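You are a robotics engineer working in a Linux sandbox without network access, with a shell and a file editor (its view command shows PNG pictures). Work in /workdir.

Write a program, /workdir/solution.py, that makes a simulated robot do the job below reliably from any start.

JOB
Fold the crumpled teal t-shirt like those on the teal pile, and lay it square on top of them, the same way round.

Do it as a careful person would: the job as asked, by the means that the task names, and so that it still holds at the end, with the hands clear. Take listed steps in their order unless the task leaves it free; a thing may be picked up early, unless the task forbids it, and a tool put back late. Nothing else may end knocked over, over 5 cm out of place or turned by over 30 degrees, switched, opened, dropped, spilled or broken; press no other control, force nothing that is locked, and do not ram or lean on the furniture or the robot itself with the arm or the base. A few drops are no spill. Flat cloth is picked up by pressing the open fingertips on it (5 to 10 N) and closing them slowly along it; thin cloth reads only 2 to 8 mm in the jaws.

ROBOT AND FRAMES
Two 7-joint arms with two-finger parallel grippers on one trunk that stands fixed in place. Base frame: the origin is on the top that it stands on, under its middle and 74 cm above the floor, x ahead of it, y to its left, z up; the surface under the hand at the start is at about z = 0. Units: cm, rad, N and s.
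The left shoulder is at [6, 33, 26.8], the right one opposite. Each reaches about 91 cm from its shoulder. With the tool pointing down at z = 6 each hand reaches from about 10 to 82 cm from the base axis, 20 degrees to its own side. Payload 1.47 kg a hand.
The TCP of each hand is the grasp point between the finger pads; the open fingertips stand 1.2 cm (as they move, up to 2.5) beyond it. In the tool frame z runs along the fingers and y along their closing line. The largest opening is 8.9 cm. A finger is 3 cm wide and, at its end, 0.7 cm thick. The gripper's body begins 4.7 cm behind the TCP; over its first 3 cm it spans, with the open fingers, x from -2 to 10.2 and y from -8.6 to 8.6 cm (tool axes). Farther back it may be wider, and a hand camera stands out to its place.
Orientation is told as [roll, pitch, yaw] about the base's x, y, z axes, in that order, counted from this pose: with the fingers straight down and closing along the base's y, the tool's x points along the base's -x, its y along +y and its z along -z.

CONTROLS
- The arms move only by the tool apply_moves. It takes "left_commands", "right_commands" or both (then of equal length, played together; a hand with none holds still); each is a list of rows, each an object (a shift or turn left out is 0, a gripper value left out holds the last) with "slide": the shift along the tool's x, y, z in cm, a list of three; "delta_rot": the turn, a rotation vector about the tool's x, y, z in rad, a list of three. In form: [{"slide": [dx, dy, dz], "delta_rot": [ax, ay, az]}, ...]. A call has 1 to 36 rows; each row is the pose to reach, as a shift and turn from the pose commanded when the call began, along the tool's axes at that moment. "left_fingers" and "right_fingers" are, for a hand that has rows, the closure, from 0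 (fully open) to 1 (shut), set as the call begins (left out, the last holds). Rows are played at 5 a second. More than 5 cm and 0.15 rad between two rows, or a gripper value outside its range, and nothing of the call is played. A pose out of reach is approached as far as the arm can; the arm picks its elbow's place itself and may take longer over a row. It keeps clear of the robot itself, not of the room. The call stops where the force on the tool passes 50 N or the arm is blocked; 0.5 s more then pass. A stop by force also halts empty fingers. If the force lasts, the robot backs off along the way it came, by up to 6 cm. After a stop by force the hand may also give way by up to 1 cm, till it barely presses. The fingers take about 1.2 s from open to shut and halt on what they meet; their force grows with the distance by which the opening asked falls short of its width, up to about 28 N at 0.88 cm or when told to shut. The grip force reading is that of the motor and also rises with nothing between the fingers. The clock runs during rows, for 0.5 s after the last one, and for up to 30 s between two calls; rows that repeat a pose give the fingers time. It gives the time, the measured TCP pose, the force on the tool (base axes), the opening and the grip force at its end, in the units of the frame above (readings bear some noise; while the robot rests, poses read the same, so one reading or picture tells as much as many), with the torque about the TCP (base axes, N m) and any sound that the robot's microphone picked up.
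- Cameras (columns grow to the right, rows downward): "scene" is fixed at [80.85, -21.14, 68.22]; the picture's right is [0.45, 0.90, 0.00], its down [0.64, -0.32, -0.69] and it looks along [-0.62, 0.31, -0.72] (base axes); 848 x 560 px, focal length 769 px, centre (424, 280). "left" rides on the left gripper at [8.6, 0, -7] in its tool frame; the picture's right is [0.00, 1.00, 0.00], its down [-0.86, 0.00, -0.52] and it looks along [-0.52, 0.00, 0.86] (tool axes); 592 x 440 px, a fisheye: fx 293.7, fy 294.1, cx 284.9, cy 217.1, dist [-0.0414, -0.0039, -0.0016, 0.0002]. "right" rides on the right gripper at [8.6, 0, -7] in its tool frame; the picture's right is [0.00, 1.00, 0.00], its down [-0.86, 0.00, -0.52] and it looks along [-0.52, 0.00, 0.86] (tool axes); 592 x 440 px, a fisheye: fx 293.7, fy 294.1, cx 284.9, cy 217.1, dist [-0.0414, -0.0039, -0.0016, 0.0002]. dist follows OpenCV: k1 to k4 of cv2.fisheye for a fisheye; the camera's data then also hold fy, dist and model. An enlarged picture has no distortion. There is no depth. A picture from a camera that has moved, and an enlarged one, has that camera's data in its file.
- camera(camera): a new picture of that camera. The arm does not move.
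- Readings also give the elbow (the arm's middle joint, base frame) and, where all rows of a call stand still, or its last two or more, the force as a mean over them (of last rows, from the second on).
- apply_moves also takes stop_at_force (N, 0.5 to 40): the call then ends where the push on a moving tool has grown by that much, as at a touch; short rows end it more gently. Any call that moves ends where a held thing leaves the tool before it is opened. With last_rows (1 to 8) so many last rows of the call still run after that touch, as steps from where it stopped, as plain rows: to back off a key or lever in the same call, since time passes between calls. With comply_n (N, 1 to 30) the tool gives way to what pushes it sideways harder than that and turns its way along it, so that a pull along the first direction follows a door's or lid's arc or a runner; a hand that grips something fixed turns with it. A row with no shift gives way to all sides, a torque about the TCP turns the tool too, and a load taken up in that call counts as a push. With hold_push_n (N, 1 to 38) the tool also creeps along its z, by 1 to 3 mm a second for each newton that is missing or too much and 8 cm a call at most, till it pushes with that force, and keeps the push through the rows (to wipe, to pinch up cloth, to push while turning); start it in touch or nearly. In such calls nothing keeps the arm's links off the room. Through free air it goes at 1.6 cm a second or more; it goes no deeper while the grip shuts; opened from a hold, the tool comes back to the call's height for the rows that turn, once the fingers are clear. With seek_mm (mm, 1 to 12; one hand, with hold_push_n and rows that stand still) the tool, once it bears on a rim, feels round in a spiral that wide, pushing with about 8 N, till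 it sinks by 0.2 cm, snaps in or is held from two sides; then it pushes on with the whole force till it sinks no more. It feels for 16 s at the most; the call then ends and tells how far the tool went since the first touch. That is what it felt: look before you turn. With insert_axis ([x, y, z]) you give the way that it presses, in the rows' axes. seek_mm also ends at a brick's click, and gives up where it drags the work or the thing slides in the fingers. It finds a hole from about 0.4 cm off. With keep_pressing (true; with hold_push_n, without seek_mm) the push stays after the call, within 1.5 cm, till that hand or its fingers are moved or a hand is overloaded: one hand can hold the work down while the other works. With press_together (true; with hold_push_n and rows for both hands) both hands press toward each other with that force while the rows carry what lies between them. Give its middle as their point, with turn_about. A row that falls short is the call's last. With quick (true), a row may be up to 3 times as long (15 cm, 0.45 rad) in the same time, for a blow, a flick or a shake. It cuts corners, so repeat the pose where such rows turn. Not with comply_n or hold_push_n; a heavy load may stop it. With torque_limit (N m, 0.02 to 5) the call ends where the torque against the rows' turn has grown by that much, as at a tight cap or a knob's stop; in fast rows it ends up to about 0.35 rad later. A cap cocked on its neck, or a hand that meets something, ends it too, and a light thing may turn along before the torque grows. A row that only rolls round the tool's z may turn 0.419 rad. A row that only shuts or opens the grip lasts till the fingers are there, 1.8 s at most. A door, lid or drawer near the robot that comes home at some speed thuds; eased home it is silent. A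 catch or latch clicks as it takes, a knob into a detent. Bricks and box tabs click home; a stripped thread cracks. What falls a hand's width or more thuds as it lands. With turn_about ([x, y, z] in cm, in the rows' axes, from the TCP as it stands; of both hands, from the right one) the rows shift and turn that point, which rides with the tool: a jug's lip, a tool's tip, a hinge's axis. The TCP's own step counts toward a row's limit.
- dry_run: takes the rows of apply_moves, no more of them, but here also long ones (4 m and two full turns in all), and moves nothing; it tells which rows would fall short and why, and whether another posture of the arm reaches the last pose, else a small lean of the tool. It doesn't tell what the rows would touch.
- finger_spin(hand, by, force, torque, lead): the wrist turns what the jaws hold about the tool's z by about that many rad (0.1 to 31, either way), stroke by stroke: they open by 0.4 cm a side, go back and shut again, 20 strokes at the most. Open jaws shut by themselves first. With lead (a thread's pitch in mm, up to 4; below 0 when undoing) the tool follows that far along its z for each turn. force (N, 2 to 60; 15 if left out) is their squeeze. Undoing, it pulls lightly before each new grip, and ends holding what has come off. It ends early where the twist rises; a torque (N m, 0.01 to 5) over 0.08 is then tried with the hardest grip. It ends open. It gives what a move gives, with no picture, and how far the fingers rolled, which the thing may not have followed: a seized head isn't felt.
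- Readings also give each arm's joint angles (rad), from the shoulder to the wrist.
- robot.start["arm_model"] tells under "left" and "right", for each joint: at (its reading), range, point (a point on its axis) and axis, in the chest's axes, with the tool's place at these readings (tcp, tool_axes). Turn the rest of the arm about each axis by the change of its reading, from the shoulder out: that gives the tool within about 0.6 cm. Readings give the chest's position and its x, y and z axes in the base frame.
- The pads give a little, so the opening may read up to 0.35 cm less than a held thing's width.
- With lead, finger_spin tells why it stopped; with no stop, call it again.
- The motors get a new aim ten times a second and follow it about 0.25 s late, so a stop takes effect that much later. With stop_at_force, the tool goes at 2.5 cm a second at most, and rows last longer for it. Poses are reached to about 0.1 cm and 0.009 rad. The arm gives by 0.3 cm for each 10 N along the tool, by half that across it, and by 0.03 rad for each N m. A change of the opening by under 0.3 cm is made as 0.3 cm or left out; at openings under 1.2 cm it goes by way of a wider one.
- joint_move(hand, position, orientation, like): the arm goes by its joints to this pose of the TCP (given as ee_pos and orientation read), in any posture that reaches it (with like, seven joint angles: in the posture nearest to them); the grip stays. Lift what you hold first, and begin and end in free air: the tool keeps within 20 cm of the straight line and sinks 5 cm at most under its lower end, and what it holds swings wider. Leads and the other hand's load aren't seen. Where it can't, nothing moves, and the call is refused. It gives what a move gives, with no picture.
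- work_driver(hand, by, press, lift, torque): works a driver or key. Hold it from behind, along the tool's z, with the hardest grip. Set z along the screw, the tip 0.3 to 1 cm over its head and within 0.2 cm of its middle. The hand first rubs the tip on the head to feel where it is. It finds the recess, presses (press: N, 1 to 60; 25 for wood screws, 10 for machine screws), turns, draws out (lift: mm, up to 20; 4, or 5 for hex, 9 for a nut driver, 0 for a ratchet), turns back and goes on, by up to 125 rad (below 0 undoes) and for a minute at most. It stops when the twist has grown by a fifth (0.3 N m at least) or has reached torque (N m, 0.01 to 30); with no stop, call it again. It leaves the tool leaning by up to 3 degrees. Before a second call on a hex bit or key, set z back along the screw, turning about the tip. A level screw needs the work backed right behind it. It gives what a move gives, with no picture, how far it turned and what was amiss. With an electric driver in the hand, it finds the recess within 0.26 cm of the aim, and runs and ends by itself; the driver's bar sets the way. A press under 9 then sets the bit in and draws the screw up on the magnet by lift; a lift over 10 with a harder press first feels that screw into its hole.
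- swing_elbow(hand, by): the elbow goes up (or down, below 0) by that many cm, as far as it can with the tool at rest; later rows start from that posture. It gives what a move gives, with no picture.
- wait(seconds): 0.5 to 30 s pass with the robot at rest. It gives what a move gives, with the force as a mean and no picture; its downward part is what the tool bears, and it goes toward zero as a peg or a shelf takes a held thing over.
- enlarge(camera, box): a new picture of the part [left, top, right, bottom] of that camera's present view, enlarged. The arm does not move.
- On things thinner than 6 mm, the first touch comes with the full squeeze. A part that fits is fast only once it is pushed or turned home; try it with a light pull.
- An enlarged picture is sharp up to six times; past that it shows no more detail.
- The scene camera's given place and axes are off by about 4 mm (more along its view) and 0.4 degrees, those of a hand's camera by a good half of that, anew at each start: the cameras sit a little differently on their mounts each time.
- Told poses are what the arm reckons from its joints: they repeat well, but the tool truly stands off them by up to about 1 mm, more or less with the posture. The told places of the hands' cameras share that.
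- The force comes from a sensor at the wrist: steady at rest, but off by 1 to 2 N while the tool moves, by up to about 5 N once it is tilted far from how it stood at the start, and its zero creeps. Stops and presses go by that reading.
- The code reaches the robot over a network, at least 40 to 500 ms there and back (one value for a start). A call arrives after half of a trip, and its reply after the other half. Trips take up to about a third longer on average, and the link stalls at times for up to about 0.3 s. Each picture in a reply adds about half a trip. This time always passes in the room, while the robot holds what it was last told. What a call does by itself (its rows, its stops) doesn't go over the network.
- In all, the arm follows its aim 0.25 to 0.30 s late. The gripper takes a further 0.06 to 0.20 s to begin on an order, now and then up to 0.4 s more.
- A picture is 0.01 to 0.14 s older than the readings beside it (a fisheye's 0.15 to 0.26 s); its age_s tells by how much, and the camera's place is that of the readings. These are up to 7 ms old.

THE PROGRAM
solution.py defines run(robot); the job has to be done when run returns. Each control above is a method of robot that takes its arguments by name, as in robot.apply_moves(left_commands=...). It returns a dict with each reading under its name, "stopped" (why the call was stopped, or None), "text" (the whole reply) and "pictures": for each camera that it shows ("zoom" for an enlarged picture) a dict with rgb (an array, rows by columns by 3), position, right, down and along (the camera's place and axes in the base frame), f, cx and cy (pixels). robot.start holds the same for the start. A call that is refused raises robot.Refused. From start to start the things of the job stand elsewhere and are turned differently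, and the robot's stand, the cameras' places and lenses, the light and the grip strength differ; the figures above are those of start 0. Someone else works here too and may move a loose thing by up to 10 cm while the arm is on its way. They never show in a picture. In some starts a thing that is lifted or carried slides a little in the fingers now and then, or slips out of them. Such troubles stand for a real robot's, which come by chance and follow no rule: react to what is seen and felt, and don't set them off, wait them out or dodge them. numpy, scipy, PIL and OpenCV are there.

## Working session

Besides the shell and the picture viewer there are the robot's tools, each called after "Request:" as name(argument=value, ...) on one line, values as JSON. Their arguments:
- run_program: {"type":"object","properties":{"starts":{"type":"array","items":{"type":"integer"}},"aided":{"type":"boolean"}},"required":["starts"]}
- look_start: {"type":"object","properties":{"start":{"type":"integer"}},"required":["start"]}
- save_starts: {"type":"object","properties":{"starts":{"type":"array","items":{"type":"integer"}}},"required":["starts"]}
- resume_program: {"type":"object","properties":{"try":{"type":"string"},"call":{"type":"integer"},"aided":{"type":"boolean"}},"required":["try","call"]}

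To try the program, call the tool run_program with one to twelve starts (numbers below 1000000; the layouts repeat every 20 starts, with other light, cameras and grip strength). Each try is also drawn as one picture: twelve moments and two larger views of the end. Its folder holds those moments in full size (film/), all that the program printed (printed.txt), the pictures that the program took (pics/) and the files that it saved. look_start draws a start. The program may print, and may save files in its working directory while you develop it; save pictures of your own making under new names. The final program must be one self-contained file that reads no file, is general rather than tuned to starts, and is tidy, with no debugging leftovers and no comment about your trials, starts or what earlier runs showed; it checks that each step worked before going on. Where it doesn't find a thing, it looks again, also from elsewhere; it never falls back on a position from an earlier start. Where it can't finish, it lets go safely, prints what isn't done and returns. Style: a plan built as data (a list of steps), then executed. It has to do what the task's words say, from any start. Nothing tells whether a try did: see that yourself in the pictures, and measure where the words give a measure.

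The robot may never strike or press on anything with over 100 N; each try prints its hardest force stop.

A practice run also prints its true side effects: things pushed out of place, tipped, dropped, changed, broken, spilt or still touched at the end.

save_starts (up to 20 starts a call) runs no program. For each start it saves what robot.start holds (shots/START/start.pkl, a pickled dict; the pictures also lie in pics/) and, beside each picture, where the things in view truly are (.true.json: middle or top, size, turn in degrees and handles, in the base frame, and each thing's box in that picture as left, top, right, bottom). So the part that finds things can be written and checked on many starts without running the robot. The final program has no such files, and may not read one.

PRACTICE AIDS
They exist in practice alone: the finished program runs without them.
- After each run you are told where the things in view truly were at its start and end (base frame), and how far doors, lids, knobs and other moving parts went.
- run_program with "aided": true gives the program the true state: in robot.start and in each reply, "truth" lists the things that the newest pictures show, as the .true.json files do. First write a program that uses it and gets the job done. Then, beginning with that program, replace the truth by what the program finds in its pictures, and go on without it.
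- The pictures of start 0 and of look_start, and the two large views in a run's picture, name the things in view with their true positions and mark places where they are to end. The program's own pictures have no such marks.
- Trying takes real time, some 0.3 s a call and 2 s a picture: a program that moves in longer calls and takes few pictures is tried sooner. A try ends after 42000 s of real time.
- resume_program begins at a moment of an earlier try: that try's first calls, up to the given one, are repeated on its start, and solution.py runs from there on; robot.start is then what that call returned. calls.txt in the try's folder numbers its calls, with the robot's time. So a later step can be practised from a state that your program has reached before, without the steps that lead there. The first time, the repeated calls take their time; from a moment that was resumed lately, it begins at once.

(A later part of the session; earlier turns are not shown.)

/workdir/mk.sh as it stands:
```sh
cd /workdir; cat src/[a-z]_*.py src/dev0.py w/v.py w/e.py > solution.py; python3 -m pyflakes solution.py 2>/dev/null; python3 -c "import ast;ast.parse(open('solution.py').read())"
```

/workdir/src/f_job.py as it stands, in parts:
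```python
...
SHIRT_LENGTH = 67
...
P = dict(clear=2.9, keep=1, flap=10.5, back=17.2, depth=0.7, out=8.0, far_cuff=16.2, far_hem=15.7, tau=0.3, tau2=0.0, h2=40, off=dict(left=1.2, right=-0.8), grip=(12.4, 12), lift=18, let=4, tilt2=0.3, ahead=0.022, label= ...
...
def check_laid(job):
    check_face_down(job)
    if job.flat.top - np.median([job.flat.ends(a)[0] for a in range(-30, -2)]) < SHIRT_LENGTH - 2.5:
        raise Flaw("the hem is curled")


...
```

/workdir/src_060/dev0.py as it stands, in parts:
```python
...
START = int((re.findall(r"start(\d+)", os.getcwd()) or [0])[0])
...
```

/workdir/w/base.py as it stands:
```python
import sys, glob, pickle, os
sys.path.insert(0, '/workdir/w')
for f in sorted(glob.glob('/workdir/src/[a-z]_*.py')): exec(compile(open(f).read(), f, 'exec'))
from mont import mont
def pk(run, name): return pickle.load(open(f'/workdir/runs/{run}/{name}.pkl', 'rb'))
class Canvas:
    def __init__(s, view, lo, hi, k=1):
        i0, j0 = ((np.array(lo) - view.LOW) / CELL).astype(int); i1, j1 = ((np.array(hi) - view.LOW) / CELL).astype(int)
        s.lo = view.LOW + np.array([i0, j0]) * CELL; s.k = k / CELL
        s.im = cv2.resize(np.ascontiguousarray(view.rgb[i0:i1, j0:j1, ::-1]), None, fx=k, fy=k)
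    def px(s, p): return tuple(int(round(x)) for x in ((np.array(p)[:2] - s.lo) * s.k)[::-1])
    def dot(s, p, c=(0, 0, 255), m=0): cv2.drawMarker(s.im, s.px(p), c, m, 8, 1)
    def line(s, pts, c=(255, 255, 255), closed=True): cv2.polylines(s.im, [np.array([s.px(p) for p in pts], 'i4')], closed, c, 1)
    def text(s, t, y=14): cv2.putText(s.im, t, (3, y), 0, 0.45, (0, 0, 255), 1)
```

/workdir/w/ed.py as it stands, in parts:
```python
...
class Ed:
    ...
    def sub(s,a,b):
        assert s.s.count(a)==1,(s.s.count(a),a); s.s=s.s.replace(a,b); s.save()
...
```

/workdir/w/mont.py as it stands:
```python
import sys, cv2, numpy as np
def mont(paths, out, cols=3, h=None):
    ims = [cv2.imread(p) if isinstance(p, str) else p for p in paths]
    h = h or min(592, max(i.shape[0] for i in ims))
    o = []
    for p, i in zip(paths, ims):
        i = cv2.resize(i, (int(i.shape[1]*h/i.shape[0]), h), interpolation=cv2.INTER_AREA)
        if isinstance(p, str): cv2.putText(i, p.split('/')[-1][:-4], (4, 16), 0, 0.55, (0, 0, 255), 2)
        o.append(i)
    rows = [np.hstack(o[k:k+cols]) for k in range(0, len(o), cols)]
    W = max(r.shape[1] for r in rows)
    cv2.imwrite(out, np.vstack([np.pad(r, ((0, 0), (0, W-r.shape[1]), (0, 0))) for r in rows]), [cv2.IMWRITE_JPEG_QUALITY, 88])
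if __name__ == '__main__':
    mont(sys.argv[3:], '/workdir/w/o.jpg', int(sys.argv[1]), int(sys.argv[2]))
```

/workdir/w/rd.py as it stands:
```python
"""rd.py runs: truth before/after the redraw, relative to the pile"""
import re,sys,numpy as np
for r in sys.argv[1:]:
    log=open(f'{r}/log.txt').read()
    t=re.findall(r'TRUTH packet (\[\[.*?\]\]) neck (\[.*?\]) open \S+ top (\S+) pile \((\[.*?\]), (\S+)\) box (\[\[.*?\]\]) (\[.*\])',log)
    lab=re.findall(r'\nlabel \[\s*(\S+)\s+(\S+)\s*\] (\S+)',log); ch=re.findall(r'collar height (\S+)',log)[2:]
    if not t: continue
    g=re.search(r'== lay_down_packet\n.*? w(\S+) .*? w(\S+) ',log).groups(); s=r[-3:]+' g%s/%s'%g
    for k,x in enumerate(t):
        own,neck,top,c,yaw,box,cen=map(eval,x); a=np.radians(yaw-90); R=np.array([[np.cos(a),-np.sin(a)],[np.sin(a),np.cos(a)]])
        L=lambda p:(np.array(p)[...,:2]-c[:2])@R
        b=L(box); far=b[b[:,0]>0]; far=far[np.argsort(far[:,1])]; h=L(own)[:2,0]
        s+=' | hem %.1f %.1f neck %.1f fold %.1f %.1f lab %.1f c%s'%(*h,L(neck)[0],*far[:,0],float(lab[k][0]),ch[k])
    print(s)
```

```bash
cd /workdir; cat src/d_see.py src/e_read.py src/dev0.py; cat w/ed.py
```

```text
# ------------------------------------------------------------------ pictures
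CELL = 0.2                                     # cm per cell of a top view


def project(pic, points):
    """Pixel places of base-frame points; those out of view land far outside."""
    d = np.asarray(points, float) - pic["position"]
    x, y, z = d @ pic["right"], d @ pic["down"], d @ pic["along"]
    if pic.get("model") == "fisheye":
        r = np.hypot(x, y) + 1e-9
        angle = np.arctan2(r, z)
        scale, hidden = angle * np.polyval([*pic["dist"][::-1], 1], angle ** 2) / r, angle > 0.95
    else:
        scale, hidden = 1 / np.maximum(z, 1), z < 1
    u = pic["cx"] + pic["f"] * x * scale
    v = pic["cy"] + pic.get("fy", pic["f"]) * y * scale
    return np.where(hidden, -1e4, u).astype("f4"), np.where(hidden, -1e4, v).astype("f4")


def free_of_hand(pic, shut=False):
    """The part of a hand camera's picture that its own gripper leaves free."""
    v, u = np.indices(pic["rgb"].shape[:2])
    across, down = abs(u - pic["cx"]) / pic["f"], (v - pic["cy"]) / pic["f"]
    finger = (across < 0.2) & (down > 0.05) if shut else (across > 0.28) & (down > 0.1 + np.maximum(across - 0.55, 0) * 1.7)
    return ~finger & (down < 0.52)


def cells(low, high, size):
    return np.dstack(np.meshgrid(np.arange(low[0], high[0], size), np.arange(low[1], high[1], size), indexing="ij"))


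def at_height(xy, z):
    return np.concatenate([xy, np.full_like(xy[..., :1], z)], -1)


def colours(rgb):
    """Where a picture is teal, where it has the print's yellow, and its brightness."""
    r, g, b = np.moveaxis(np.log(cv2.GaussianBlur(rgb.astype("f4"), (0, 0), 0.7) + 6), 2, 0)
    return (g - r > 0.38) & (b - r > 0.22), np.minimum(r, g) - b > 0.7, g


class TopView:
    """Pictures laid on a level plane, each place taken from the camera most nearly above it."""
    LOW, HIGH = np.array([-20.0, -85.0]), np.array([115.0, 90.0])

    def __init__(self, pics, z, shut=False):
        self.xy = cells(self.LOW, self.HIGH, CELL)
        slant = np.full(self.xy.shape[:2], np.inf)
        self.rgb = np.zeros(slant.shape + (3,), "u1")
        for pic in pics:
            u, v = project(pic, at_height(self.xy, z))
            off = np.linalg.norm(self.xy - pic["position"][:2], axis=2) / (pic["position"][2] - z)
            better = (cv2.remap(free_of_hand(pic, shut).astype("u1"), u, v, cv2.INTER_NEAREST) > 0) & (off < slant)
            slant[better] = off[better]
            self.rgb[better] = cv2.remap(pic["rgb"], u, v, cv2.INTER_CUBIC, borderMode=cv2.BORDER_REPLICATE)[better]
        self.seen = np.isfinite(slant)
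        self.teal, self.yellow, _ = colours(self.rgb)

    def blobs(self, pile=None):
        """The teal things in view, largest first, leaving out the pile if it is given."""
        teal = self.teal & ~pile.covers(self.xy, 2.5) if pile else self.teal
        near_teal = cv2.morphologyEx(teal.astype("u1"), cv2.MORPH_CLOSE, disc(4)) > 0
        cloth = teal | (near_teal & cv2.dilate(self.yellow.astype("u1"), disc(0.8)).astype(bool))
        cloth = cv2.morphologyEx(cloth.astype("u1"), cv2.MORPH_OPEN, disc(0.2))
        cloth = cv2.morphologyEx(cloth, cv2.MORPH_CLOSE, disc(0.6))
        contours, _ = cv2.findContours(cloth, cv2.RETR_EXTERNAL, cv2.CHAIN_APPROX_NONE)
        found = [Blob(self, contour) for contour in contours if cv2.contourArea(contour) * CELL ** 2 > 120]
        return sorted(found, key=lambda blob: -blob.area)

    def label(self, near, forward):
        """The frame of the oblong print near a place, with u across it."""
        yellow = self.yellow & (np.linalg.norm(self.xy - near, axis=2) < 15)
        points = self.xy[cv2.morphologyEx(yellow.astype("u1"), cv2.MORPH_CLOSE, disc(1)) > 0]
        if len(points) * CELL ** 2 < 20:
            raise Trouble("the print does not show")
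        across = np.linalg.eigh(np.cov(points.T))[1][:, 0]
        return Frame(points.mean(0), across * np.sign(across @ forward))


def disc(radius):
    return cv2.getStructuringElement(cv2.MORPH_ELLIPSE, (2 * round(radius / CELL) + 1,) * 2)


class Blob:
    """One teal thing in a top view."""

    def __init__(self, view, contour):
        self.contour = contour
        self.mask = cv2.drawContours(np.zeros(view.seen.shape, "u1"), [contour], 0, 1, cv2.FILLED)
        self.outline = view.LOW + contour[:, 0, ::-1] * CELL
        self.points = view.xy[self.mask > 0]
        self.core = view.xy[cv2.erode(self.mask, disc(1.8)) > 0]
        self.print = view.xy[(self.mask > 0) & view.yellow]
        self.middle = self.points.mean(0)
        self.area = len(self.points) * CELL ** 2
        self.print_area = len(self.print) * CELL ** 2
        self.whole = view.seen[cv2.dilate(self.mask, disc(0.6)) > 0].all()
        self.box = cv2.boxPoints(cv2.minAreaRect(self.outline.astype("f4"))).astype(float)
        self.fill = self.area / np.prod(np.linalg.norm(self.box[1:3] - self.box[:2], axis=1))

    def still_in(self, pic):
        """Whether a new picture shows no bare table where this lay."""
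        teal, yellow, bright = colours(pic["rgb"])
        if not teal.any():
            return False
        bare = ~teal & ~yellow & (bright > np.median(bright[teal]))
        bare = cv2.erode(bare.astype("u1"), np.ones((5, 5))) & free_of_hand(pic)
        u, v = project(pic, at_height(self.core, 0.5))
        close = np.linalg.norm(self.core - pic["position"][:2], axis=1) < 22
        return CELL ** 2 * (close & (map_coordinates(bare, [v, u], order=0) > 0)).sum() < 15

    def notches(self):
        """The outline's bays, deepest first, as (depth, shore from rim to rim)."""
        hull = np.sort(cv2.convexHull(self.contour, returnPoints=False)[:, 0])
        bays = []
        for i, j in zip(hull, np.roll(hull, -1)):
            shore = np.roll(self.outline, -i, 0)[:(j - i) % len(self.outline) + 1]
            if np.linalg.norm(shore[-1] - shore[0]) > 1:
                depth = abs((shore - shore[0]) @ left_of(unit(shore[-1] - shore[0])))
                bays.append((depth.max(), shore))
        return sorted(bays, key=lambda bay: -bay[0])


def relief(pics, middle, half, blur):
    """Heights around a place from the parallax between pictures: (places, heights)."""
    size, levels = 0.125, np.arange(-1, 13, 0.2)
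    xy = cells(middle - half, middle + half, size)

    def smooth(image, cm):
        return cv2.GaussianBlur(image, (0, 0), cm / size)

    greys = [cv2.GaussianBlur(np.log(pic["rgb"].astype("f4").sum(2) + 20), (0, 0), 1) for pic in pics]
    match = []
    for z in levels:
        laid = [cv2.remap(grey, *project(pic, at_height(xy, z)), cv2.INTER_LINEAR) for pic, grey in zip(pics, greys)]
        laid = [image - smooth(image, 0.5) for image in laid]
        laid = [image / np.sqrt(smooth(image ** 2, 0.5) + 1e-5) for image in laid]
        match.append(smooth(sum(a * b for i, a in enumerate(laid) for b in laid[:i]), blur))
    return xy, cv2.medianBlur(levels[np.argmax(match, 0)].astype("f4"), 5)


# ------------------------------------------------------------------ shapes
COLLAR = 15.6                                  # from tip to tip


@dataclass
class Pile:
    frame: Frame                               # at its middle; u runs from the collar to the fold
    length: float
    width: float
    top: float
    label: Frame = None                        # the print on top
    collar: float = None                       # its height

    @classmethod
    def of(cls, blob, top):
        short, long = sorted(np.diff(blob.box[:3], axis=0), key=np.linalg.norm)
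        middle = blob.box.mean(0)
        u = unit(long) * np.copysign(1, (blob.middle - middle) @ long)      # the collar's end is the emptier one
        return cls(Frame(middle, u), np.linalg.norm(long), np.linalg.norm(short), top)

    def rolled(self, floor):
        return self.collar > floor + 4

    def covers(self, xy, margin):
        return (abs(self.frame.local(xy)) < np.array([self.length, self.width]) / 2 + margin).all(-1)


class Heap:
    """The crumpled shirt: its axis from the collar's end, the hem corner, and roughly the cuff."""

    def __init__(self, blob):
        depth, shore = blob.notches()[0]
        if depth < 2.5 or not blob.print_area:
            raise Trouble("no hem corner shows on the heap")
        axis = np.linalg.eigh(np.cov(blob.points.T))[1][:, 1]
        self.axis = axis * np.sign((blob.middle - blob.print.mean(0)) @ axis)
        if shore[0] @ self.axis > shore[-1] @ self.axis:
            shore = shore[::-1]
        across = left_of(self.axis)
        self.inward = across * np.sign((blob.middle - shore[-1]) @ across)
        tongue = shore[np.linalg.norm(shore - shore[-1], axis=1) < 6]
        tip = tongue[np.argmax(tongue @ (-self.axis - 0.7 * self.inward))]
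        self.hem = tip + 0.7 * self.axis
        self.cuff = self.hem - 0.9 * self.axis + 10.6 * self.inward


def sleeve_crest(pics, near):
    """The steep edge of the sleeve that lies on the heap: (place, uphill direction, height)."""
    xy, heights = relief(pics, near, 6, 0.35)
    size = xy[1, 0, 0] - xy[0, 0, 0]
    slope = np.dstack(np.gradient(cv2.GaussianBlur(heights, (0, 0), 0.5 / size)))
    uphill = unit(slope[np.linalg.norm(xy - near, axis=2) < 2.5].mean(0))
    steps = np.arange(-3, 4, 0.1)
    band = near + steps[:, None, None] * uphill + np.linspace(-1.5, 1.5, 7)[:, None] * left_of(uphill)
    profile = np.median(map_coordinates(heights, np.moveaxis((band - xy[0, 0]) / size, 2, 0), order=1), 1)
    rise = profile[10:] - profile[:-10]
    foot = np.argmax(rise[:-10])
    if rise[foot] < 1:
        raise Trouble("no sleeve shows on the heap")
    return near + steps[foot + 5] * uphill, uphill, profile[foot:foot + 20].max()


class Flat:
    """The edges of the spread or folded shirt, in a frame that runs along its far side."""

    def __init__(self, blob, bench):
        self.blob = blob
        self.set_frame(bench)
        along = np.arange(self.end + 4, self.top - 7)
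        if len(along) < 8:
            raise Trouble("the shirt is bunched up")
        slope, offset = np.polyfit(along, [self.sides(b)[1] for b in along], 1)
        self.set_frame(Frame(bench.place(offset + slope * self.top, self.top), unit(bench.u - slope * bench.v)))
        self.length = self.top - self.end

    def set_frame(self, frame):
        self.frame, self.points = frame, frame.local(self.blob.points)
        self.end, self.top = np.percentile(self.points[:, 1], 1), self.points[:, 1].max()

    def extent(self, axis, at):
        line = self.points[abs(self.points[:, 1 - axis] - at) < 0.5, axis]
        if not len(line):
            raise Trouble("the shirt is out of shape")
        return line.min(), line.max()

    def sides(self, b):
        return self.extent(0, b)

    def ends(self, a):
        return self.extent(1, a)

    def sticking_out(self, side):
        """A place to pinch what sticks out beyond the near side in the collar's half, or None."""
        out = self.points[(self.points[:, 0] < side - 1.2) & (self.points[:, 1] > self.top - 33)]
        if len(out) * CELL ** 2 < 3:
            return None
        tip = out[:, 0].min()
        return np.array([tip + 0.8, np.median(out[out[:, 0] < tip + 2.5, 1])])

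    def neck(self):
        """Where across the shirt the dip of the neck lies, or None."""
        for depth, shore in self.blob.notches():
            rims = self.frame.local(shore[[0, -1]])
            if 1 < depth < 3.2 and rims[:, 1].min() > self.top - 2.8 and abs(np.ptp(rims[:, 0]) - COLLAR) < 1.9:
                return rims[:, 0].mean()
        return None

    def collar(self):
        """The collar's middle, from its near tip if the far one does not show."""
        return self.neck() or topmost(self.points, -30, -16)[0] + COLLAR / 2


def topmost(points, low, high):
    """Of the points in a band along the shirt, the one furthest toward the collar's end."""
    band = points[(low < points[:, 0]) & (points[:, 0] < high)]
    if not len(band):
        raise Trouble("the shirt is out of shape")
    return band[np.argmax(band[:, 1])]


# ---- development harness
import os, re, time, builtins, json
START = int((re.findall(r"start(\d+)", os.getcwd()) or [0])[0])
_log = open("log.txt", "a")
def print(*a, **k):
    builtins.print(*a, file=_log); _log.flush()
class Spy:
    def __init__(s, r): s.r = r; s.start = r.start; s.Refused = r.Refused; s.t0 = time.time(); s.n = 0; s.truth = {}; s.note(r.start)
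    def note(s, l):
        for t in l.get("truth") or []: s.truth.setdefault(t["name"], {}); s.truth[t["name"]][t["centre"][2] > 2.5 if "folded" in t["name"] else 0] = t
    def __getattr__(s, name):
        def call(**k):
            l = getattr(s.r, name)(**k); s.n += 1; s.note(l)
            if name in ("apply_moves", "joint_move", "wait", "swing_elbow"):
                extra = [x for x in l["text"].split("\n") if not x.startswith(("t:", "left_", "right_", "chest", "left joints", "right joints"))]
                f = lambda v, n=1: ",".join(f"{x:.{n}f}" for x in v)
                print(f"#{s.n} t={l['t']:.0f} {name[:5]}", " | ".join(
                    f"{f(l[h+'_ee_pos'])} o{f(l[h+'_orientation'],2)} F{f(l[h+'_ft_force'])} w{l[h+'_gripper_width']} g{l[h+'_grip_force']:.0f} j{f(l[h+'_joint angles'])} e{f(l[h+'_elbow'],0)}" for h in HANDS), *[e[:260] for e in extra])
            return l
        return call
def truth(robot, tag=""):
    t = robot.truth.get("teal t-shirt", {}).get(0); p = robot.truth.get("folded teal t-shirt", {}).get(True)
    if t: print("   TRUTH", tag, t["own_corners"], "neck", t["neck"], "open", t["lies_open"], "top", t["top_z"], "pile", p and (p["centre"], p["yaw"]), "box", t["corners"], t["centre"])
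def save_pics(name, pics):
    import pickle; pickle.dump(pics, open(name + ".pkl", "wb"))
import re
class Ed:
    def __init__(s,p): s.p='/workdir/src/'+p; s.s=open(s.p).read()
    def sub(s,a,b):
        assert s.s.count(a)==1,(s.s.count(a),a); s.s=s.s.replace(a,b); s.save()
    def func(s,name,new):
        m=re.search(r'^(def|class) %s\b.*?\n\n\n'%name,s.s,re.S|re.M); s.s=s.s[:m.start()]+(new.strip('\n')+'\n\n\n' if new else '')+s.s[m.end():]; s.save()
    def save(s): open(s.p,'w').write(s.s)
```

```bash
cd /workdir; cat > w/v.py <<'E'
def vary():
    P["keep"] = START % 2
def resume2(job):
    pass
E
cd w; cat > x.py <<'E'
from ed import Ed
e=Ed('f_job.py')
e.sub('< SHIRT_LENGTH - 2.5:','< SHIRT_LENGTH - 0.6:')
E
python3 x.py; cd ..; sh mk.sh
```

```text
(no output)
```

Request:
run_program(starts=[260,261,262,263,264,266,267,268,269,270,271,273], aided=true)

```text
start 260: the program ran to its end; ended at 239 s after 149 calls; force stops 0; side effects: none; picture: runs/082_start260/film.png
truly, at the start (base frame, cm): teal t-shirt middle [47.2, 4.0, 2.0], its own corners (two of the hem, then the upper outer ends) [[60.3, 6.1, 0.2], [56.1, 9.0, 0.2], [55.6, 5.8, 0.5], [50.9, 10.1, 6.8]], the middle of its top edge [44.0, -20.5, 0.8], 26% lying open; folded teal t-shirt middle [47.0, 45.0, 2.9], turned 91.0 degrees; folded teal t-shirt middle [46.4, 45.7, 0.9], turned 89.0 degrees
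truly, at the end (base frame, cm): teal t-shirt middle [50.0, 44.3, 5.3], its own corners (two of the hem, then the upper outer ends) [[36.7, 37.9, 4.5], [38.6, 56.1, 5.0], [43.5, 44.1, 4.4], [42.7, 45.6, 5.6]], the middle of its top edge [31.7, 43.1, 4.1], 29% lying open; folded teal t-shirt middle [47.0, 45.0, 2.9], turned 91.0 degrees; folded teal t-shirt middle [46.4, 45.7, 0.9], turned 89.0 degrees

start 261: the program ran to its end; ended at 266 s after 148 calls; force stops 0; side effects: none; picture: runs/082_start261/film.png
truly, at the start (base frame, cm): teal t-shirt middle [46.5, -11.9, 2.0], its own corners (two of the hem, then the upper outer ends) [[59.4, -9.2, 0.2], [55.0, -6.4, 0.2], [54.7, -9.7, 0.5], [49.8, -5.6, 6.8]], the middle of its top edge [44.5, -36.6, 0.8], 26% lying open; folded teal t-shirt middle [42.0, 34.9, 2.9], turned 91.0 degrees; folded teal t-shirt middle [41.4, 35.7, 0.9], turned 89.0 degrees
truly, at the end (base frame, cm): teal t-shirt middle [45.2, 34.0, 5.2], its own corners (two of the hem, then the upper outer ends) [[31.5, 24.9, 5.5], [33.9, 46.9, 4.3], [39.5, 32.8, 4.4], [39.5, 34.7, 4.9]], the middle of its top edge [26.4, 34.5, 4.1], 32% lying open; folded teal t-shirt middle [42.0, 34.9, 2.9], turned 91.0 degrees; folded teal t-shirt middle [41.4, 35.7, 0.9], turned 89.0 degrees

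start 262: the program ran to its end; ended at 271 s after 158 calls; force stops 0; side effects: none; picture: runs/082_start262/film.png
truly, at the start (base frame, cm): teal t-shirt middle [48.5, 1.2, 2.0], its own corners (two of the hem, then the upper outer ends) [[61.0, 5.4, 0.2], [56.3, 7.6, 0.2], [56.4, 4.4, 0.5], [51.0, 7.8, 6.8]], the middle of its top edge [49.3, -23.5, 0.8], 26% lying open; folded teal t-shirt middle [47.0, 45.0, 2.9], turned 91.0 degrees; folded teal t-shirt middle [46.4, 45.7, 0.9], turned 89.0 degrees
truly, at the end (base frame, cm): teal t-shirt middle [49.6, 44.5, 5.2], its own corners (two of the hem, then the upper outer ends) [[37.3, 40.1, 4.6], [38.9, 54.4, 4.6], [44.6, 42.4, 4.4], [41.8, 46.4, 5.5]], the middle of its top edge [30.2, 44.6, 4.1], 31% lying open; folded teal t-shirt middle [46.8, 45.0, 2.9], turned 91.0 degrees; folded teal t-shirt middle [46.1, 45.7, 0.9], turned 88.0 degrees

start 263: the program ran to its end; ended at 385 s after 208 calls; force stops 0; side effects: none; picture: runs/082_start263/film.png
truly, at the start (base frame, cm): teal t-shirt middle [51.4, -4.5, 2.0], its own corners (two of the hem, then the upper outer ends) [[64.6, -3.5, 0.2], [60.6, -0.2, 0.2], [59.9, -3.4, 0.5], [55.6, 1.3, 6.8]], the middle of its top edge [46.0, -28.6, 0.8], 26% lying open; folded teal t-shirt middle [47.0, 44.9, 2.9], turned 91.0 degrees; folded teal t-shirt middle [46.4, 45.7, 0.9], turned 89.0 degrees
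truly, at the end (base frame, cm): teal t-shirt middle [52.9, 44.9, 5.3], its own corners (two of the hem, then the upper outer ends) [[40.3, 38.2, 5.2], [42.2, 56.2, 4.6], [49.8, 44.6, 4.4], [53.6, 45.8, 5.1]], the middle of its top edge [38.4, 46.8, 4.1], 27% lying open; folded teal t-shirt middle [47.2, 44.9, 2.9], turned 91.0 degrees; folded teal t-shirt middle [46.4, 45.7, 0.9], turned 89.0 degrees
draw it square: the fingers did not catch the cloth
draw it square: the fingers did not catch the cloth
Gave up: the fingers did not catch the cloth. Not done: draw it square.

start 264: the program ran to its end; ended at 246 s after 151 calls; force stops 0; side effects: none; picture: runs/082_start264/film.png
truly, at the start (base frame, cm): teal t-shirt middle [47.1, 2.4, 2.0], its own corners (two of the hem, then the upper outer ends) [[60.2, 3.5, 0.2], [56.3, 6.8, 0.2], [55.5, 3.6, 0.5], [51.2, 8.2, 6.8]], the middle of its top edge [41.9, -21.8, 0.8], 26% lying open; folded teal t-shirt middle [47.0, 50.0, 2.9], turned 91.0 degrees; folded teal t-shirt middle [46.4, 50.7, 0.9], turned 89.0 degrees
truly, at the end (base frame, cm): teal t-shirt middle [49.9, 49.6, 5.9], its own corners (two of the hem, then the upper outer ends) [[36.5, 40.4, 4.5], [40.1, 59.5, 4.7], [46.2, 49.8, 4.8], [44.0, 52.4, 5.8]], the middle of its top edge [31.9, 48.1, 4.1], 27% lying open; folded teal t-shirt middle [47.0, 50.0, 2.9], turned 91.0 degrees; folded teal t-shirt middle [46.4, 50.7, 0.9], turned 89.0 degrees

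start 266: the program ran to its end; ended at 270 s after 151 calls; force stops 0; side effects: none; picture: runs/082_start266/film.png
truly, at the start (base frame, cm): teal t-shirt middle [49.4, -3.4, 2.0], its own corners (two of the hem, then the upper outer ends) [[62.5, -1.5, 0.2], [58.3, 1.5, 0.2], [57.7, -1.7, 0.5], [53.1, 2.7, 6.8]], the middle of its top edge [45.8, -27.9, 0.8], 26% lying open; folded teal t-shirt middle [47.0, 45.0, 2.9], turned 91.0 degrees; folded teal t-shirt middle [46.4, 45.7, 0.9], turned 89.0 degrees
truly, at the end (base frame, cm): teal t-shirt middle [49.4, 45.0, 5.2], its own corners (two of the hem, then the upper outer ends) [[36.8, 37.5, 4.2], [38.2, 57.8, 4.1], [43.5, 43.6, 4.7], [39.9, 45.7, 5.2]], the middle of its top edge [30.7, 46.2, 4.7], 30% lying open; folded teal t-shirt middle [46.7, 45.0, 2.9], turned 91.0 degrees; folded teal t-shirt middle [46.1, 45.7, 0.9], turned 88.0 degrees

start 267: the program ran to its end; ended at 313 s after 153 calls; force stops 0; side effects: none; picture: runs/082_start267/film.png
truly, at the start (base frame, cm): teal t-shirt middle [49.2, -9.0, 2.0], its own corners (two of the hem, then the upper outer ends) [[62.4, -8.9, 0.2], [58.7, -5.4, 0.2], [57.7, -8.5, 0.5], [53.7, -3.5, 6.8]], the middle of its top edge [42.3, -32.8, 0.8], 26% lying open; folded teal t-shirt middle [47.0, 35.0, 2.9], turned 91.0 degrees; folded teal t-shirt middle [46.4, 35.7, 0.9], turned 89.0 degrees
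truly, at the end (base frame, cm): teal t-shirt middle [48.4, 32.6, 5.3], its own corners (two of the hem, then the upper outer ends) [[32.9, 26.3, 5.3], [34.8, 36.2, 4.8], [46.6, 30.2, 4.4], [47.0, 37.6, 6.9]], the middle of its top edge [33.1, 33.7, 6.2], 26% lying open; folded teal t-shirt middle [47.0, 34.9, 2.9], turned 91.0 degrees; folded teal t-shirt middle [46.4, 35.7, 0.9], turned 89.0 degrees

start 268: the program ran to its end; ended at 255 s after 155 calls; force stops 0; side effects: none; picture: runs/082_start268/film.png
truly, at the start (base frame, cm): teal t-shirt middle [43.0, 5.1, 2.0], its own corners (two of the hem, then the upper outer ends) [[55.2, 10.2, 0.2], [50.4, 12.1, 0.2], [50.7, 8.8, 0.5], [45.1, 11.9, 6.8]], the middle of its top edge [45.5, -19.5, 0.8], 26% lying open; folded teal t-shirt middle [42.0, 49.9, 2.9], turned 91.0 degrees; folded teal t-shirt middle [41.4, 50.7, 0.9], turned 89.0 degrees
truly, at the end (base frame, cm): teal t-shirt middle [45.7, 50.0, 5.4], its own corners (two of the hem, then the upper outer ends) [[34.1, 41.7, 4.1], [33.6, 59.6, 4.9], [45.9, 52.0, 4.4], [36.3, 47.7, 5.1]], the middle of its top edge [26.7, 52.1, 4.1], 30% lying open; folded teal t-shirt middle [42.0, 49.9, 2.9], turned 91.0 degrees; folded teal t-shirt middle [41.3, 50.7, 0.9], turned 89.0 degrees

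start 269: the program ran to its end; ended at 245 s after 151 calls; force stops 0; side effects: none; picture: runs/082_start269/film.png
truly, at the start (base frame, cm): teal t-shirt middle [47.6, -0.4, 2.0], its own corners (two of the hem, then the upper outer ends) [[60.8, -1.4, 0.2], [57.3, 2.4, 0.2], [56.1, -0.6, 0.5], [52.5, 4.7, 6.8]], the middle of its top edge [38.8, -23.6, 0.8], 26% lying open; folded teal t-shirt middle [47.0, 44.9, 2.9], turned 91.0 degrees; folded teal t-shirt middle [46.4, 45.7, 0.9], turned 89.0 degrees
truly, at the end (base frame, cm): teal t-shirt middle [44.8, -0.5, 1.2], its own corners (two of the hem, then the upper outer ends) [[42.4, -26.7, 0.8], [28.8, -16.8, 0.8], [44.7, 8.9, 2.1], [42.0, 8.3, 0.5]], the middle of its top edge [42.1, 23.0, 0.2], 39% lying open; folded teal t-shirt middle [47.0, 44.9, 2.9], turned 91.0 degrees
lay it out face down: a shoulder lies folded over
turn the sleeve in: a sleeve sticks out
fold the hem up: the hands would meet
fold the hem up: the hands would meet
Gave up: the hands would meet. Not done: fold the hem up; lay the shirt on the pile; draw it square.

start 270: the program ran to its end; ended at 277 s after 151 calls; force stops 0; side effects: none; picture: runs/082_start270/film.png
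truly, at the start (base frame, cm): teal t-shirt middle [45.5, -2.1, 2.0], its own corners (two of the hem, then the upper outer ends) [[58.3, 0.7, 0.2], [53.9, 3.4, 0.2], [53.7, 0.1, 0.5], [48.7, 4.2, 6.8]], the middle of its top edge [43.7, -26.8, 0.8], 26% lying open; folded teal t-shirt middle [47.0, 45.0, 2.9], turned 91.0 degrees; folded teal t-shirt middle [46.4, 45.7, 0.9], turned 89.0 degrees
truly, at the end (base frame, cm): teal t-shirt middle [49.6, 45.5, 5.2], its own corners (two of the hem, then the upper outer ends) [[36.3, 39.1, 4.8], [37.4, 52.1, 5.6], [45.1, 44.6, 4.4], [40.0, 49.1, 5.9]], the middle of its top edge [31.6, 45.7, 4.1], 30% lying open; folded teal t-shirt middle [47.0, 45.0, 2.9], turned 91.0 degrees; folded teal t-shirt middle [46.4, 45.7, 0.9], turned 89.0 degrees

start 271: the program ran to its end; ended at 246 s after 144 calls; force stops 0; side effects: none; picture: runs/082_start271/film.png
truly, at the start (base frame, cm): teal t-shirt middle [44.0, 2.6, 2.0], its own corners (two of the hem, then the upper outer ends) [[57.2, 3.2, 0.2], [53.3, 6.6, 0.2], [52.5, 3.5, 0.5], [48.2, 8.3, 6.8]], the middle of its top edge [38.1, -21.4, 0.8], 26% lying open; folded teal t-shirt middle [42.0, 44.9, 2.9], turned 91.0 degrees
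truly, at the end (base frame, cm): teal t-shirt middle [45.4, 44.6, 5.1], its own corners (two of the hem, then the upper outer ends) [[32.2, 37.7, 5.6], [33.7, 53.9, 4.6], [45.1, 48.7, 4.5], [39.8, 45.6, 4.5]], the middle of its top edge [26.3, 46.0, 4.1], 31% lying open; folded teal t-shirt middle [42.0, 44.9, 2.9], turned 91.0 degrees; folded teal t-shirt middle [41.4, 45.7, 0.9], turned 89.0 degrees

start 273: the program ran to its end; ended at 267 s after 161 calls; force stops 0; side effects: none; picture: runs/082_start273/film.png
truly, at the start (base frame, cm): teal t-shirt middle [47.3, 2.7, 2.0], its own corners (two of the hem, then the upper outer ends) [[60.5, 3.3, 0.2], [56.6, 6.7, 0.1], [55.8, 3.6, 0.5], [51.5, 8.4, 6.8]], the middle of its top edge [41.4, -21.3, 0.8], 26% lying open
truly, at the end (base frame, cm): teal t-shirt middle [50.4, 43.8, 5.2], its own corners (two of the hem, then the upper outer ends) [[38.4, 38.6, 4.9], [38.8, 54.0, 4.5], [48.9, 48.7, 4.4], [44.7, 46.2, 6.6]], the middle of its top edge [31.6, 46.7, 4.1], 29% lying open; folded teal t-shirt middle [46.6, 44.9, 2.9], turned 91.0 degrees; folded teal t-shirt middle [46.0, 45.7, 0.9], turned 88.0 degrees
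```

```bash
cd /workdir; python3 w/fin.py runs/082*; python3 w/rd.py runs/082*; for r in runs/082*; do echo $r $(grep -o "med [0-9.]*" $r/log.txt | head -3) $(grep "collar at" $r/log.txt); done
```

```text
082_start260 u -16.9..19.0 (35.9) v -15.5..13.9 (29.4) fill 0.92 h [4.4 5.4 6.4] top 8.0 neck [-15.3  -1.6]
082_start261 u -17.6..19.5 (37.1) v -16.8..15.4 (32.1) fill 0.89 h [5.2 6.2 7.2] top 7.8 neck [-15.6  -0.1]
082_start262 u -18.4..18.9 (37.2) v -14.2..14.2 (28.5) fill 0.93 h [4.4 6.  7. ] top 9.0 neck [-16.6  -0.1]
runs/082_start263 no end
082_start264 u -17.0..18.4 (35.4) v -15.2..15.6 (30.9) fill 0.87 h [4.8 7.2 8.8] top 9.8 neck [-15.1  -1.6]
082_start266 u -16.4..19.9 (36.2) v -14.1..14.5 (28.6) fill 0.91 h [5. 6. 7.] top 8.3 neck [-16.    1.5]
082_start267 u -17.2..17.1 (34.4) v -16.4..13.9 (30.2) fill 0.87 h [6.  7.  7.8] top 9.6 neck [-13.9  -1. ]
082_start268 u -16.5..19.4 (35.9) v -13.9..15.6 (29.5) fill 0.92 h [4.8 5.8 7. ] top 8.3 neck [-15.3   2.5]
runs/082_start269 no end
082_start270 u -16.9..19.6 (36.5) v -14.4..15.4 (29.8) fill 0.90 h [5.4 6.2 7.6] top 8.0 neck [-15.4   1. ]
082_start271 u -17.6..19.6 (37.2) v -16.6..14.9 (31.5) fill 0.89 h [4.4 5.4 6.8] top 8.3 neck [-15.7   1.4]
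082_start273 u -16.4..20.5 (36.9) v -17.5..13.5 (31.0) fill 0.89 h [5.4 6.4 7.6] top 7.9 neck [-15.    2.1]
260 g0.8/0.8 | hem -10.7 -8.3 neck -11.5 fold 19.5 19.9 lab 3.4 c5.2 | hem -10.4 -8.2 neck -15.3 fold 17.9 18.1 lab -0.5 c4.8
261 g0.76/0.84 | hem -11.1 -8.3 neck -12.5 fold 18.5 19.4 lab 2.4 c6.2 | hem -10.7 -7.9 neck -15.6 fold 17.6 17.9 lab -0.5 c5.8
262 g0.88/0.8 | hem -9.5 -9.9 neck -6.3 fold 20.5 20.9 lab 3.6 c6.4 | hem -9.6 -7.7 neck -16.6 fold 17.1 18.6 lab -1.3 c4.8
263 g1.0/0.81 | hem -9.7 -11.0 neck -6.5 fold 19.2 19.7 lab 3.4 c7.0 | hem -7.9 -10.1 neck -10.8 fold 19.2 19.8 lab 3.5 c7.0 | hem -8.2 -9.5 neck -10.7 fold 19.0 19.9 lab 3.1 c7.6
264 g0.73/0.68 | hem -10.8 -6.8 neck -12.4 fold 19.0 17.0 lab 2.7 c6.0 | hem -10.7 -6.7 neck -15.1 fold 19.0 15.0 lab 0.0 c5.4
266 g0.88/0.88 | hem -10.4 -9.1 neck -5.2 fold 20.4 19.9 lab 2.8 c6.6 | hem -10.0 -8.3 neck -16.0 fold 18.5 18.3 lab -1.2 c6.6
267 g0.99/0.72 | hem -11.4 -9.7 neck -5.5 fold 17.6 19.7 lab 1.5 c7.8 | hem -14.2 -12.2 neck -13.9 fold 15.3 16.7 lab -1.5 c7.6
268 g0.92/0.68 | hem -9.0 -8.6 neck -5.7 fold 20.6 18.2 lab 4.0 c6.2 | hem -8.0 -8.2 neck -15.3 fold 18.6 16.9 lab -0.7 c4.8
270 g0.68/0.84 | hem -10.8 -9.5 neck -12.0 fold 20.4 19.9 lab 2.7 c6.0 | hem -10.8 -9.5 neck -15.4 fold 17.9 18.4 lab -1.0 c6.0
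271 g0.74/0.82 | hem -10.2 -8.2 neck -11.1 fold 19.0 20.0 lab 3.6 c5.2 | hem -9.9 -8.1 neck -15.7 fold 17.2 18.9 lab -0.2 c4.8
273 g0.81/0.81 | hem -8.5 -7.8 neck -12.0 fold 20.1 21.1 lab 2.5 c6.2 | hem -8.3 -7.6 neck -15.0 fold 18.7 20.2 lab -0.9 c5.8
runs/082_start260 med 64.6 med 67.6 med 67.9 collar at [-7.3 0.5] [6.3 2.3] 16.42000122070313
runs/082_start261 med 34.7 med 67.6 med 67.5 collar at [-7.1 -1.3] [7.3 0.3] 15.100001220703136
runs/082_start262 med 64.0 med 68.2 med 68.2 collar at [-7.96 -0.1 ] [6.65 0.9 ] 15.54278293223467
runs/082_start263 med 35.7 med 67.6 med 68.2 collar at [-8.7 0.1] [6.9 0.3] 15.260000000000009
runs/082_start264 med 62.2 med 67.5 med 67.9 collar at [-9.85 1.39] [6.16 1.51] 15.601888788373508
runs/082_start266 med 63.7 med 67.5 med 67.6 collar at [-7.1 0.9] [6.7 2.1] 16.860001525878914
runs/082_start267 med 33.9 med 66.4 med 66.6 collar at [-10.9 -0.1] [ 5.7 -0.3] 13.78000228881826
runs/082_start268 med 63.4 med 67.8 med 68.1 collar at [-8.5 2.6] [7.3 2.8] 17.380000000000006
runs/082_start269 med 38.1 med 67.5 med 67.3 collar at [-7.9 3.4] [ 5.1 -0.4] 18.380000000000003 collar at [-8.3 3.4] [7.1 3.2] 18.140000000000004
runs/082_start270 med 62.2 med 66.9 med 66.8 collar at [-8.9 -0.9] [4.7 1.3] 14.33999993060258
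runs/082_start271 med 36.4 med 68.5 med 68.6 collar at [-9.7 2.1] [6.7 2.3] 16.25999938964845
runs/082_start273 med 35.1 med 67.2 med 67.7 collar at [-12.9 -0.3] [3.3 1.1] 12.5
```

View /workdir/w/o.jpg

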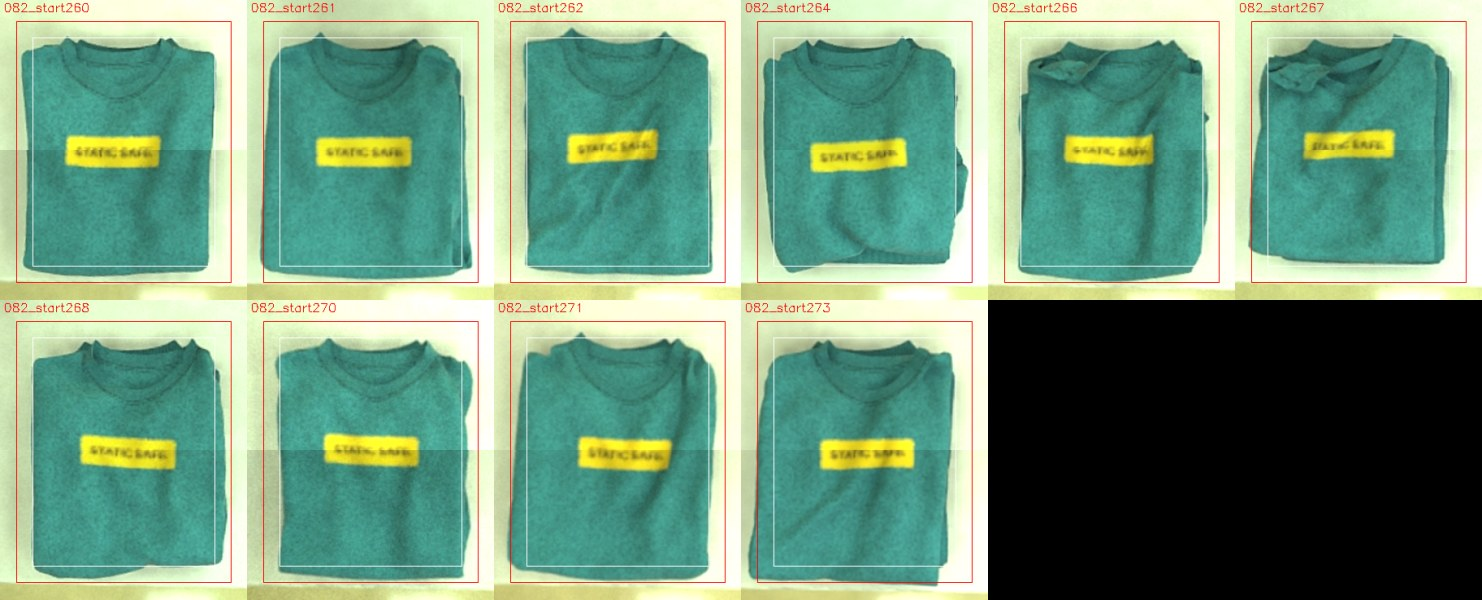

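```bash
cd /workdir; cat w/lk.py w/pl.py w/fin.py; ls runs/082_start264 runs/082_start269; python3 w/pl.py runs/082_start26[2346] runs/082_start267 runs/082_start268
```

```text
"""lk.py K[,K] runs...: top view of the K-th saved look"""
exec(open('/workdir/w/base.py').read())
from vis import grid
ims=[]; lo,hi=(8,-58),(70,32)
for r in sys.argv[2:]:
    fs=sorted(glob.glob(f'{r}/look*.pkl'))
    for k in sys.argv[1].split(','):
        try: ps=pickle.load(open(fs[int(k)],'rb'))
        except IndexError: continue
        for p in ps:
            tl=colours(p['rgb'])[0]
            if tl.sum()>500: p['rgb']=np.clip(p['rgb']*(np.array([65,145,130])/np.median(p['rgb'][tl],0)),0,255).astype('u1')
        c=Canvas(TopView(ps,0.6),lo,hi); c.im=grid(c.im,(lo[0],hi[0]),(lo[1],hi[1]),5); c.text(os.path.basename(r)+' '+k,30); ims.append(c.im)
mont(ims,'/workdir/w/o.jpg',(6 if len(ims)>12 else 4) if len(ims)>2 else 2,(215 if len(ims)>12 else 280) if len(ims)>2 else 400)
"""pl.py run...: all pile looks after the lay-down, zoomed"""
import cv2,sys,glob,pickle,re
sys.path.insert(0,'/workdir/w')
from mont import mont
ims=[]
for r in sys.argv[1:]:
    log=open(r+'/log.txt').read()
    if '== lay_down' not in log: continue
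    n=int(re.findall(r'#(\d+)',log[log.index('== lay_down'):])[0])
    for f in sorted(glob.glob(r+'/pile*.pkl')):
        if int(f[-7:-4])>n:
            im=cv2.convertScaleAbs(pickle.load(open(f,'rb'))[0]['rgb'][10:260,110:410,::-1],alpha=1.3); cv2.putText(im,r[-3:]+' '+f[-7:-4],(4,14),0,0.5,(0,0,255),1); ims.append(im)
mont(ims,'/workdir/w/o.jpg',6,250 if len(ims)<7 else 215)
"""fin.py runs...: final pile, ortho-rectified by its own relief, pile box (true centre) and +-2.5 box; prints edges"""
exec(open('/workdir/w/base.py').read())
from vis import load
import re
ims=[]
for r in sys.argv[1:]:
    log=open(f'{r}/log.txt').read()
    if '\nend ' not in log: print(r,'no end'); continue
    ps=pickle.load(open(sorted(glob.glob(f'{r}/pile*.pkl'))[int(os.environ.get('K',-1))],'rb')) if glob.glob(f'{r}/pile*.pkl') else [load(f) for f in sorted(glob.glob(f'{r}/pics/*_left.png'))[-2:]]
    t=re.findall(r'TRUTH.* neck (\[.*?\]) open \S+ top (\S+) pile \((\[.*?\]), (\S+)\)',log)
    if t: neck,top,c,yaw=map(eval,t[-1]); c=np.array(c[:2]); a=np.radians(yaw-90)
    else:
        m=re.findall(r'\npile .*?origin=array\((\[.*?\])\), u=array\((\[.*?\])\)','\n'+log)[0]; c,u=np.array(eval(m[0])),eval(m[1]); a=heading(u); neck=None; top=0
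    F=Frame(c,np.array([np.cos(a),np.sin(a)]))
    g=cells((-23,-19),(23,19),0.125); xy=c+g[...,:1]*F.u+g[...,1:]*F.v
    hxy,h=relief(ps,c,24,0.8)
    H=map_coordinates(h,np.moveaxis((xy-hxy[0,0])/0.125,2,0),order=0,mode='nearest')
    Z=np.interp(g[...,0],[-17,-10,0,17],[4.6,5.5,5.8,6.0])
    w=np.clip((g[...,0]+3)/6,0,1)[...,None]
    L=[cv2.remap(p['rgb'],*project(p,np.dstack([xy,Z])),cv2.INTER_CUBIC) for p in ps]
    im=np.where(g[...,:1]<0,L[0],L[-1]); teal,yel,_=colours(im)
    m=cv2.morphologyEx((teal|yel).astype('u1'),cv2.MORPH_CLOSE,np.ones((7,7)))>0; m=cv2.morphologyEx(m.astype('u1'),cv2.MORPH_OPEN,np.ones((3,3)))>0
    p=g[m]; lo,hi=p.min(0),p.max(0); core=cv2.erode(m.astype('u1'),np.ones((49,49)))>0
    print(r[5:],'u %.1f..%.1f (%.1f) v %.1f..%.1f (%.1f) fill %.2f'%(lo[0],hi[0],hi[0]-lo[0],lo[1],hi[1],hi[1]-lo[1],m.sum()*0.125**2/np.prod(hi-lo)),'h',np.percentile(H[core],[10,50,90]).round(1),'top',top,'neck',neck and F.local(np.array(neck[:2])).round(1))
    im=np.ascontiguousarray(np.clip(im*(np.array([65,145,130])/np.median(im[teal],0)),0,255).astype('u1')[...,::-1])
    for e,col in ((0,(255,255,255)),(2.5,(0,0,255))):
        cv2.rectangle(im,(int((19-14-e)*8),int((23-17.2-e)*8)),(int((19+14+e)*8),int((23+17.8+e)*8)),col,1)
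    cv2.putText(im,r[5:],(4,14),0,0.5,(0,0,255),1); ims.append(im)
mont(ims,'/workdir/w/o.jpg',6,300)
runs/082_start264:
calls.txt
film
film.png
log.txt
look015.pkl
look046.pkl
look066.pkl
look080.pkl
look090.pkl
look102.pkl
mid040.pkl
pics
pile009.pkl
pile106.pkl
pile138.pkl
pile151.pkl
printed.txt
solution.py

runs/082_start269:
calls.txt
film
film.png
log.txt
look015.pkl
look051.pkl
look067.pkl
look079.pkl
look089.pkl
look099.pkl
look113.pkl
look126.pkl
look138.pkl
mid039.pkl
mid044.pkl
pics
pile009.pkl
pile118.pkl
pile130.pkl
pile142.pkl
printed.txt
solution.py
```

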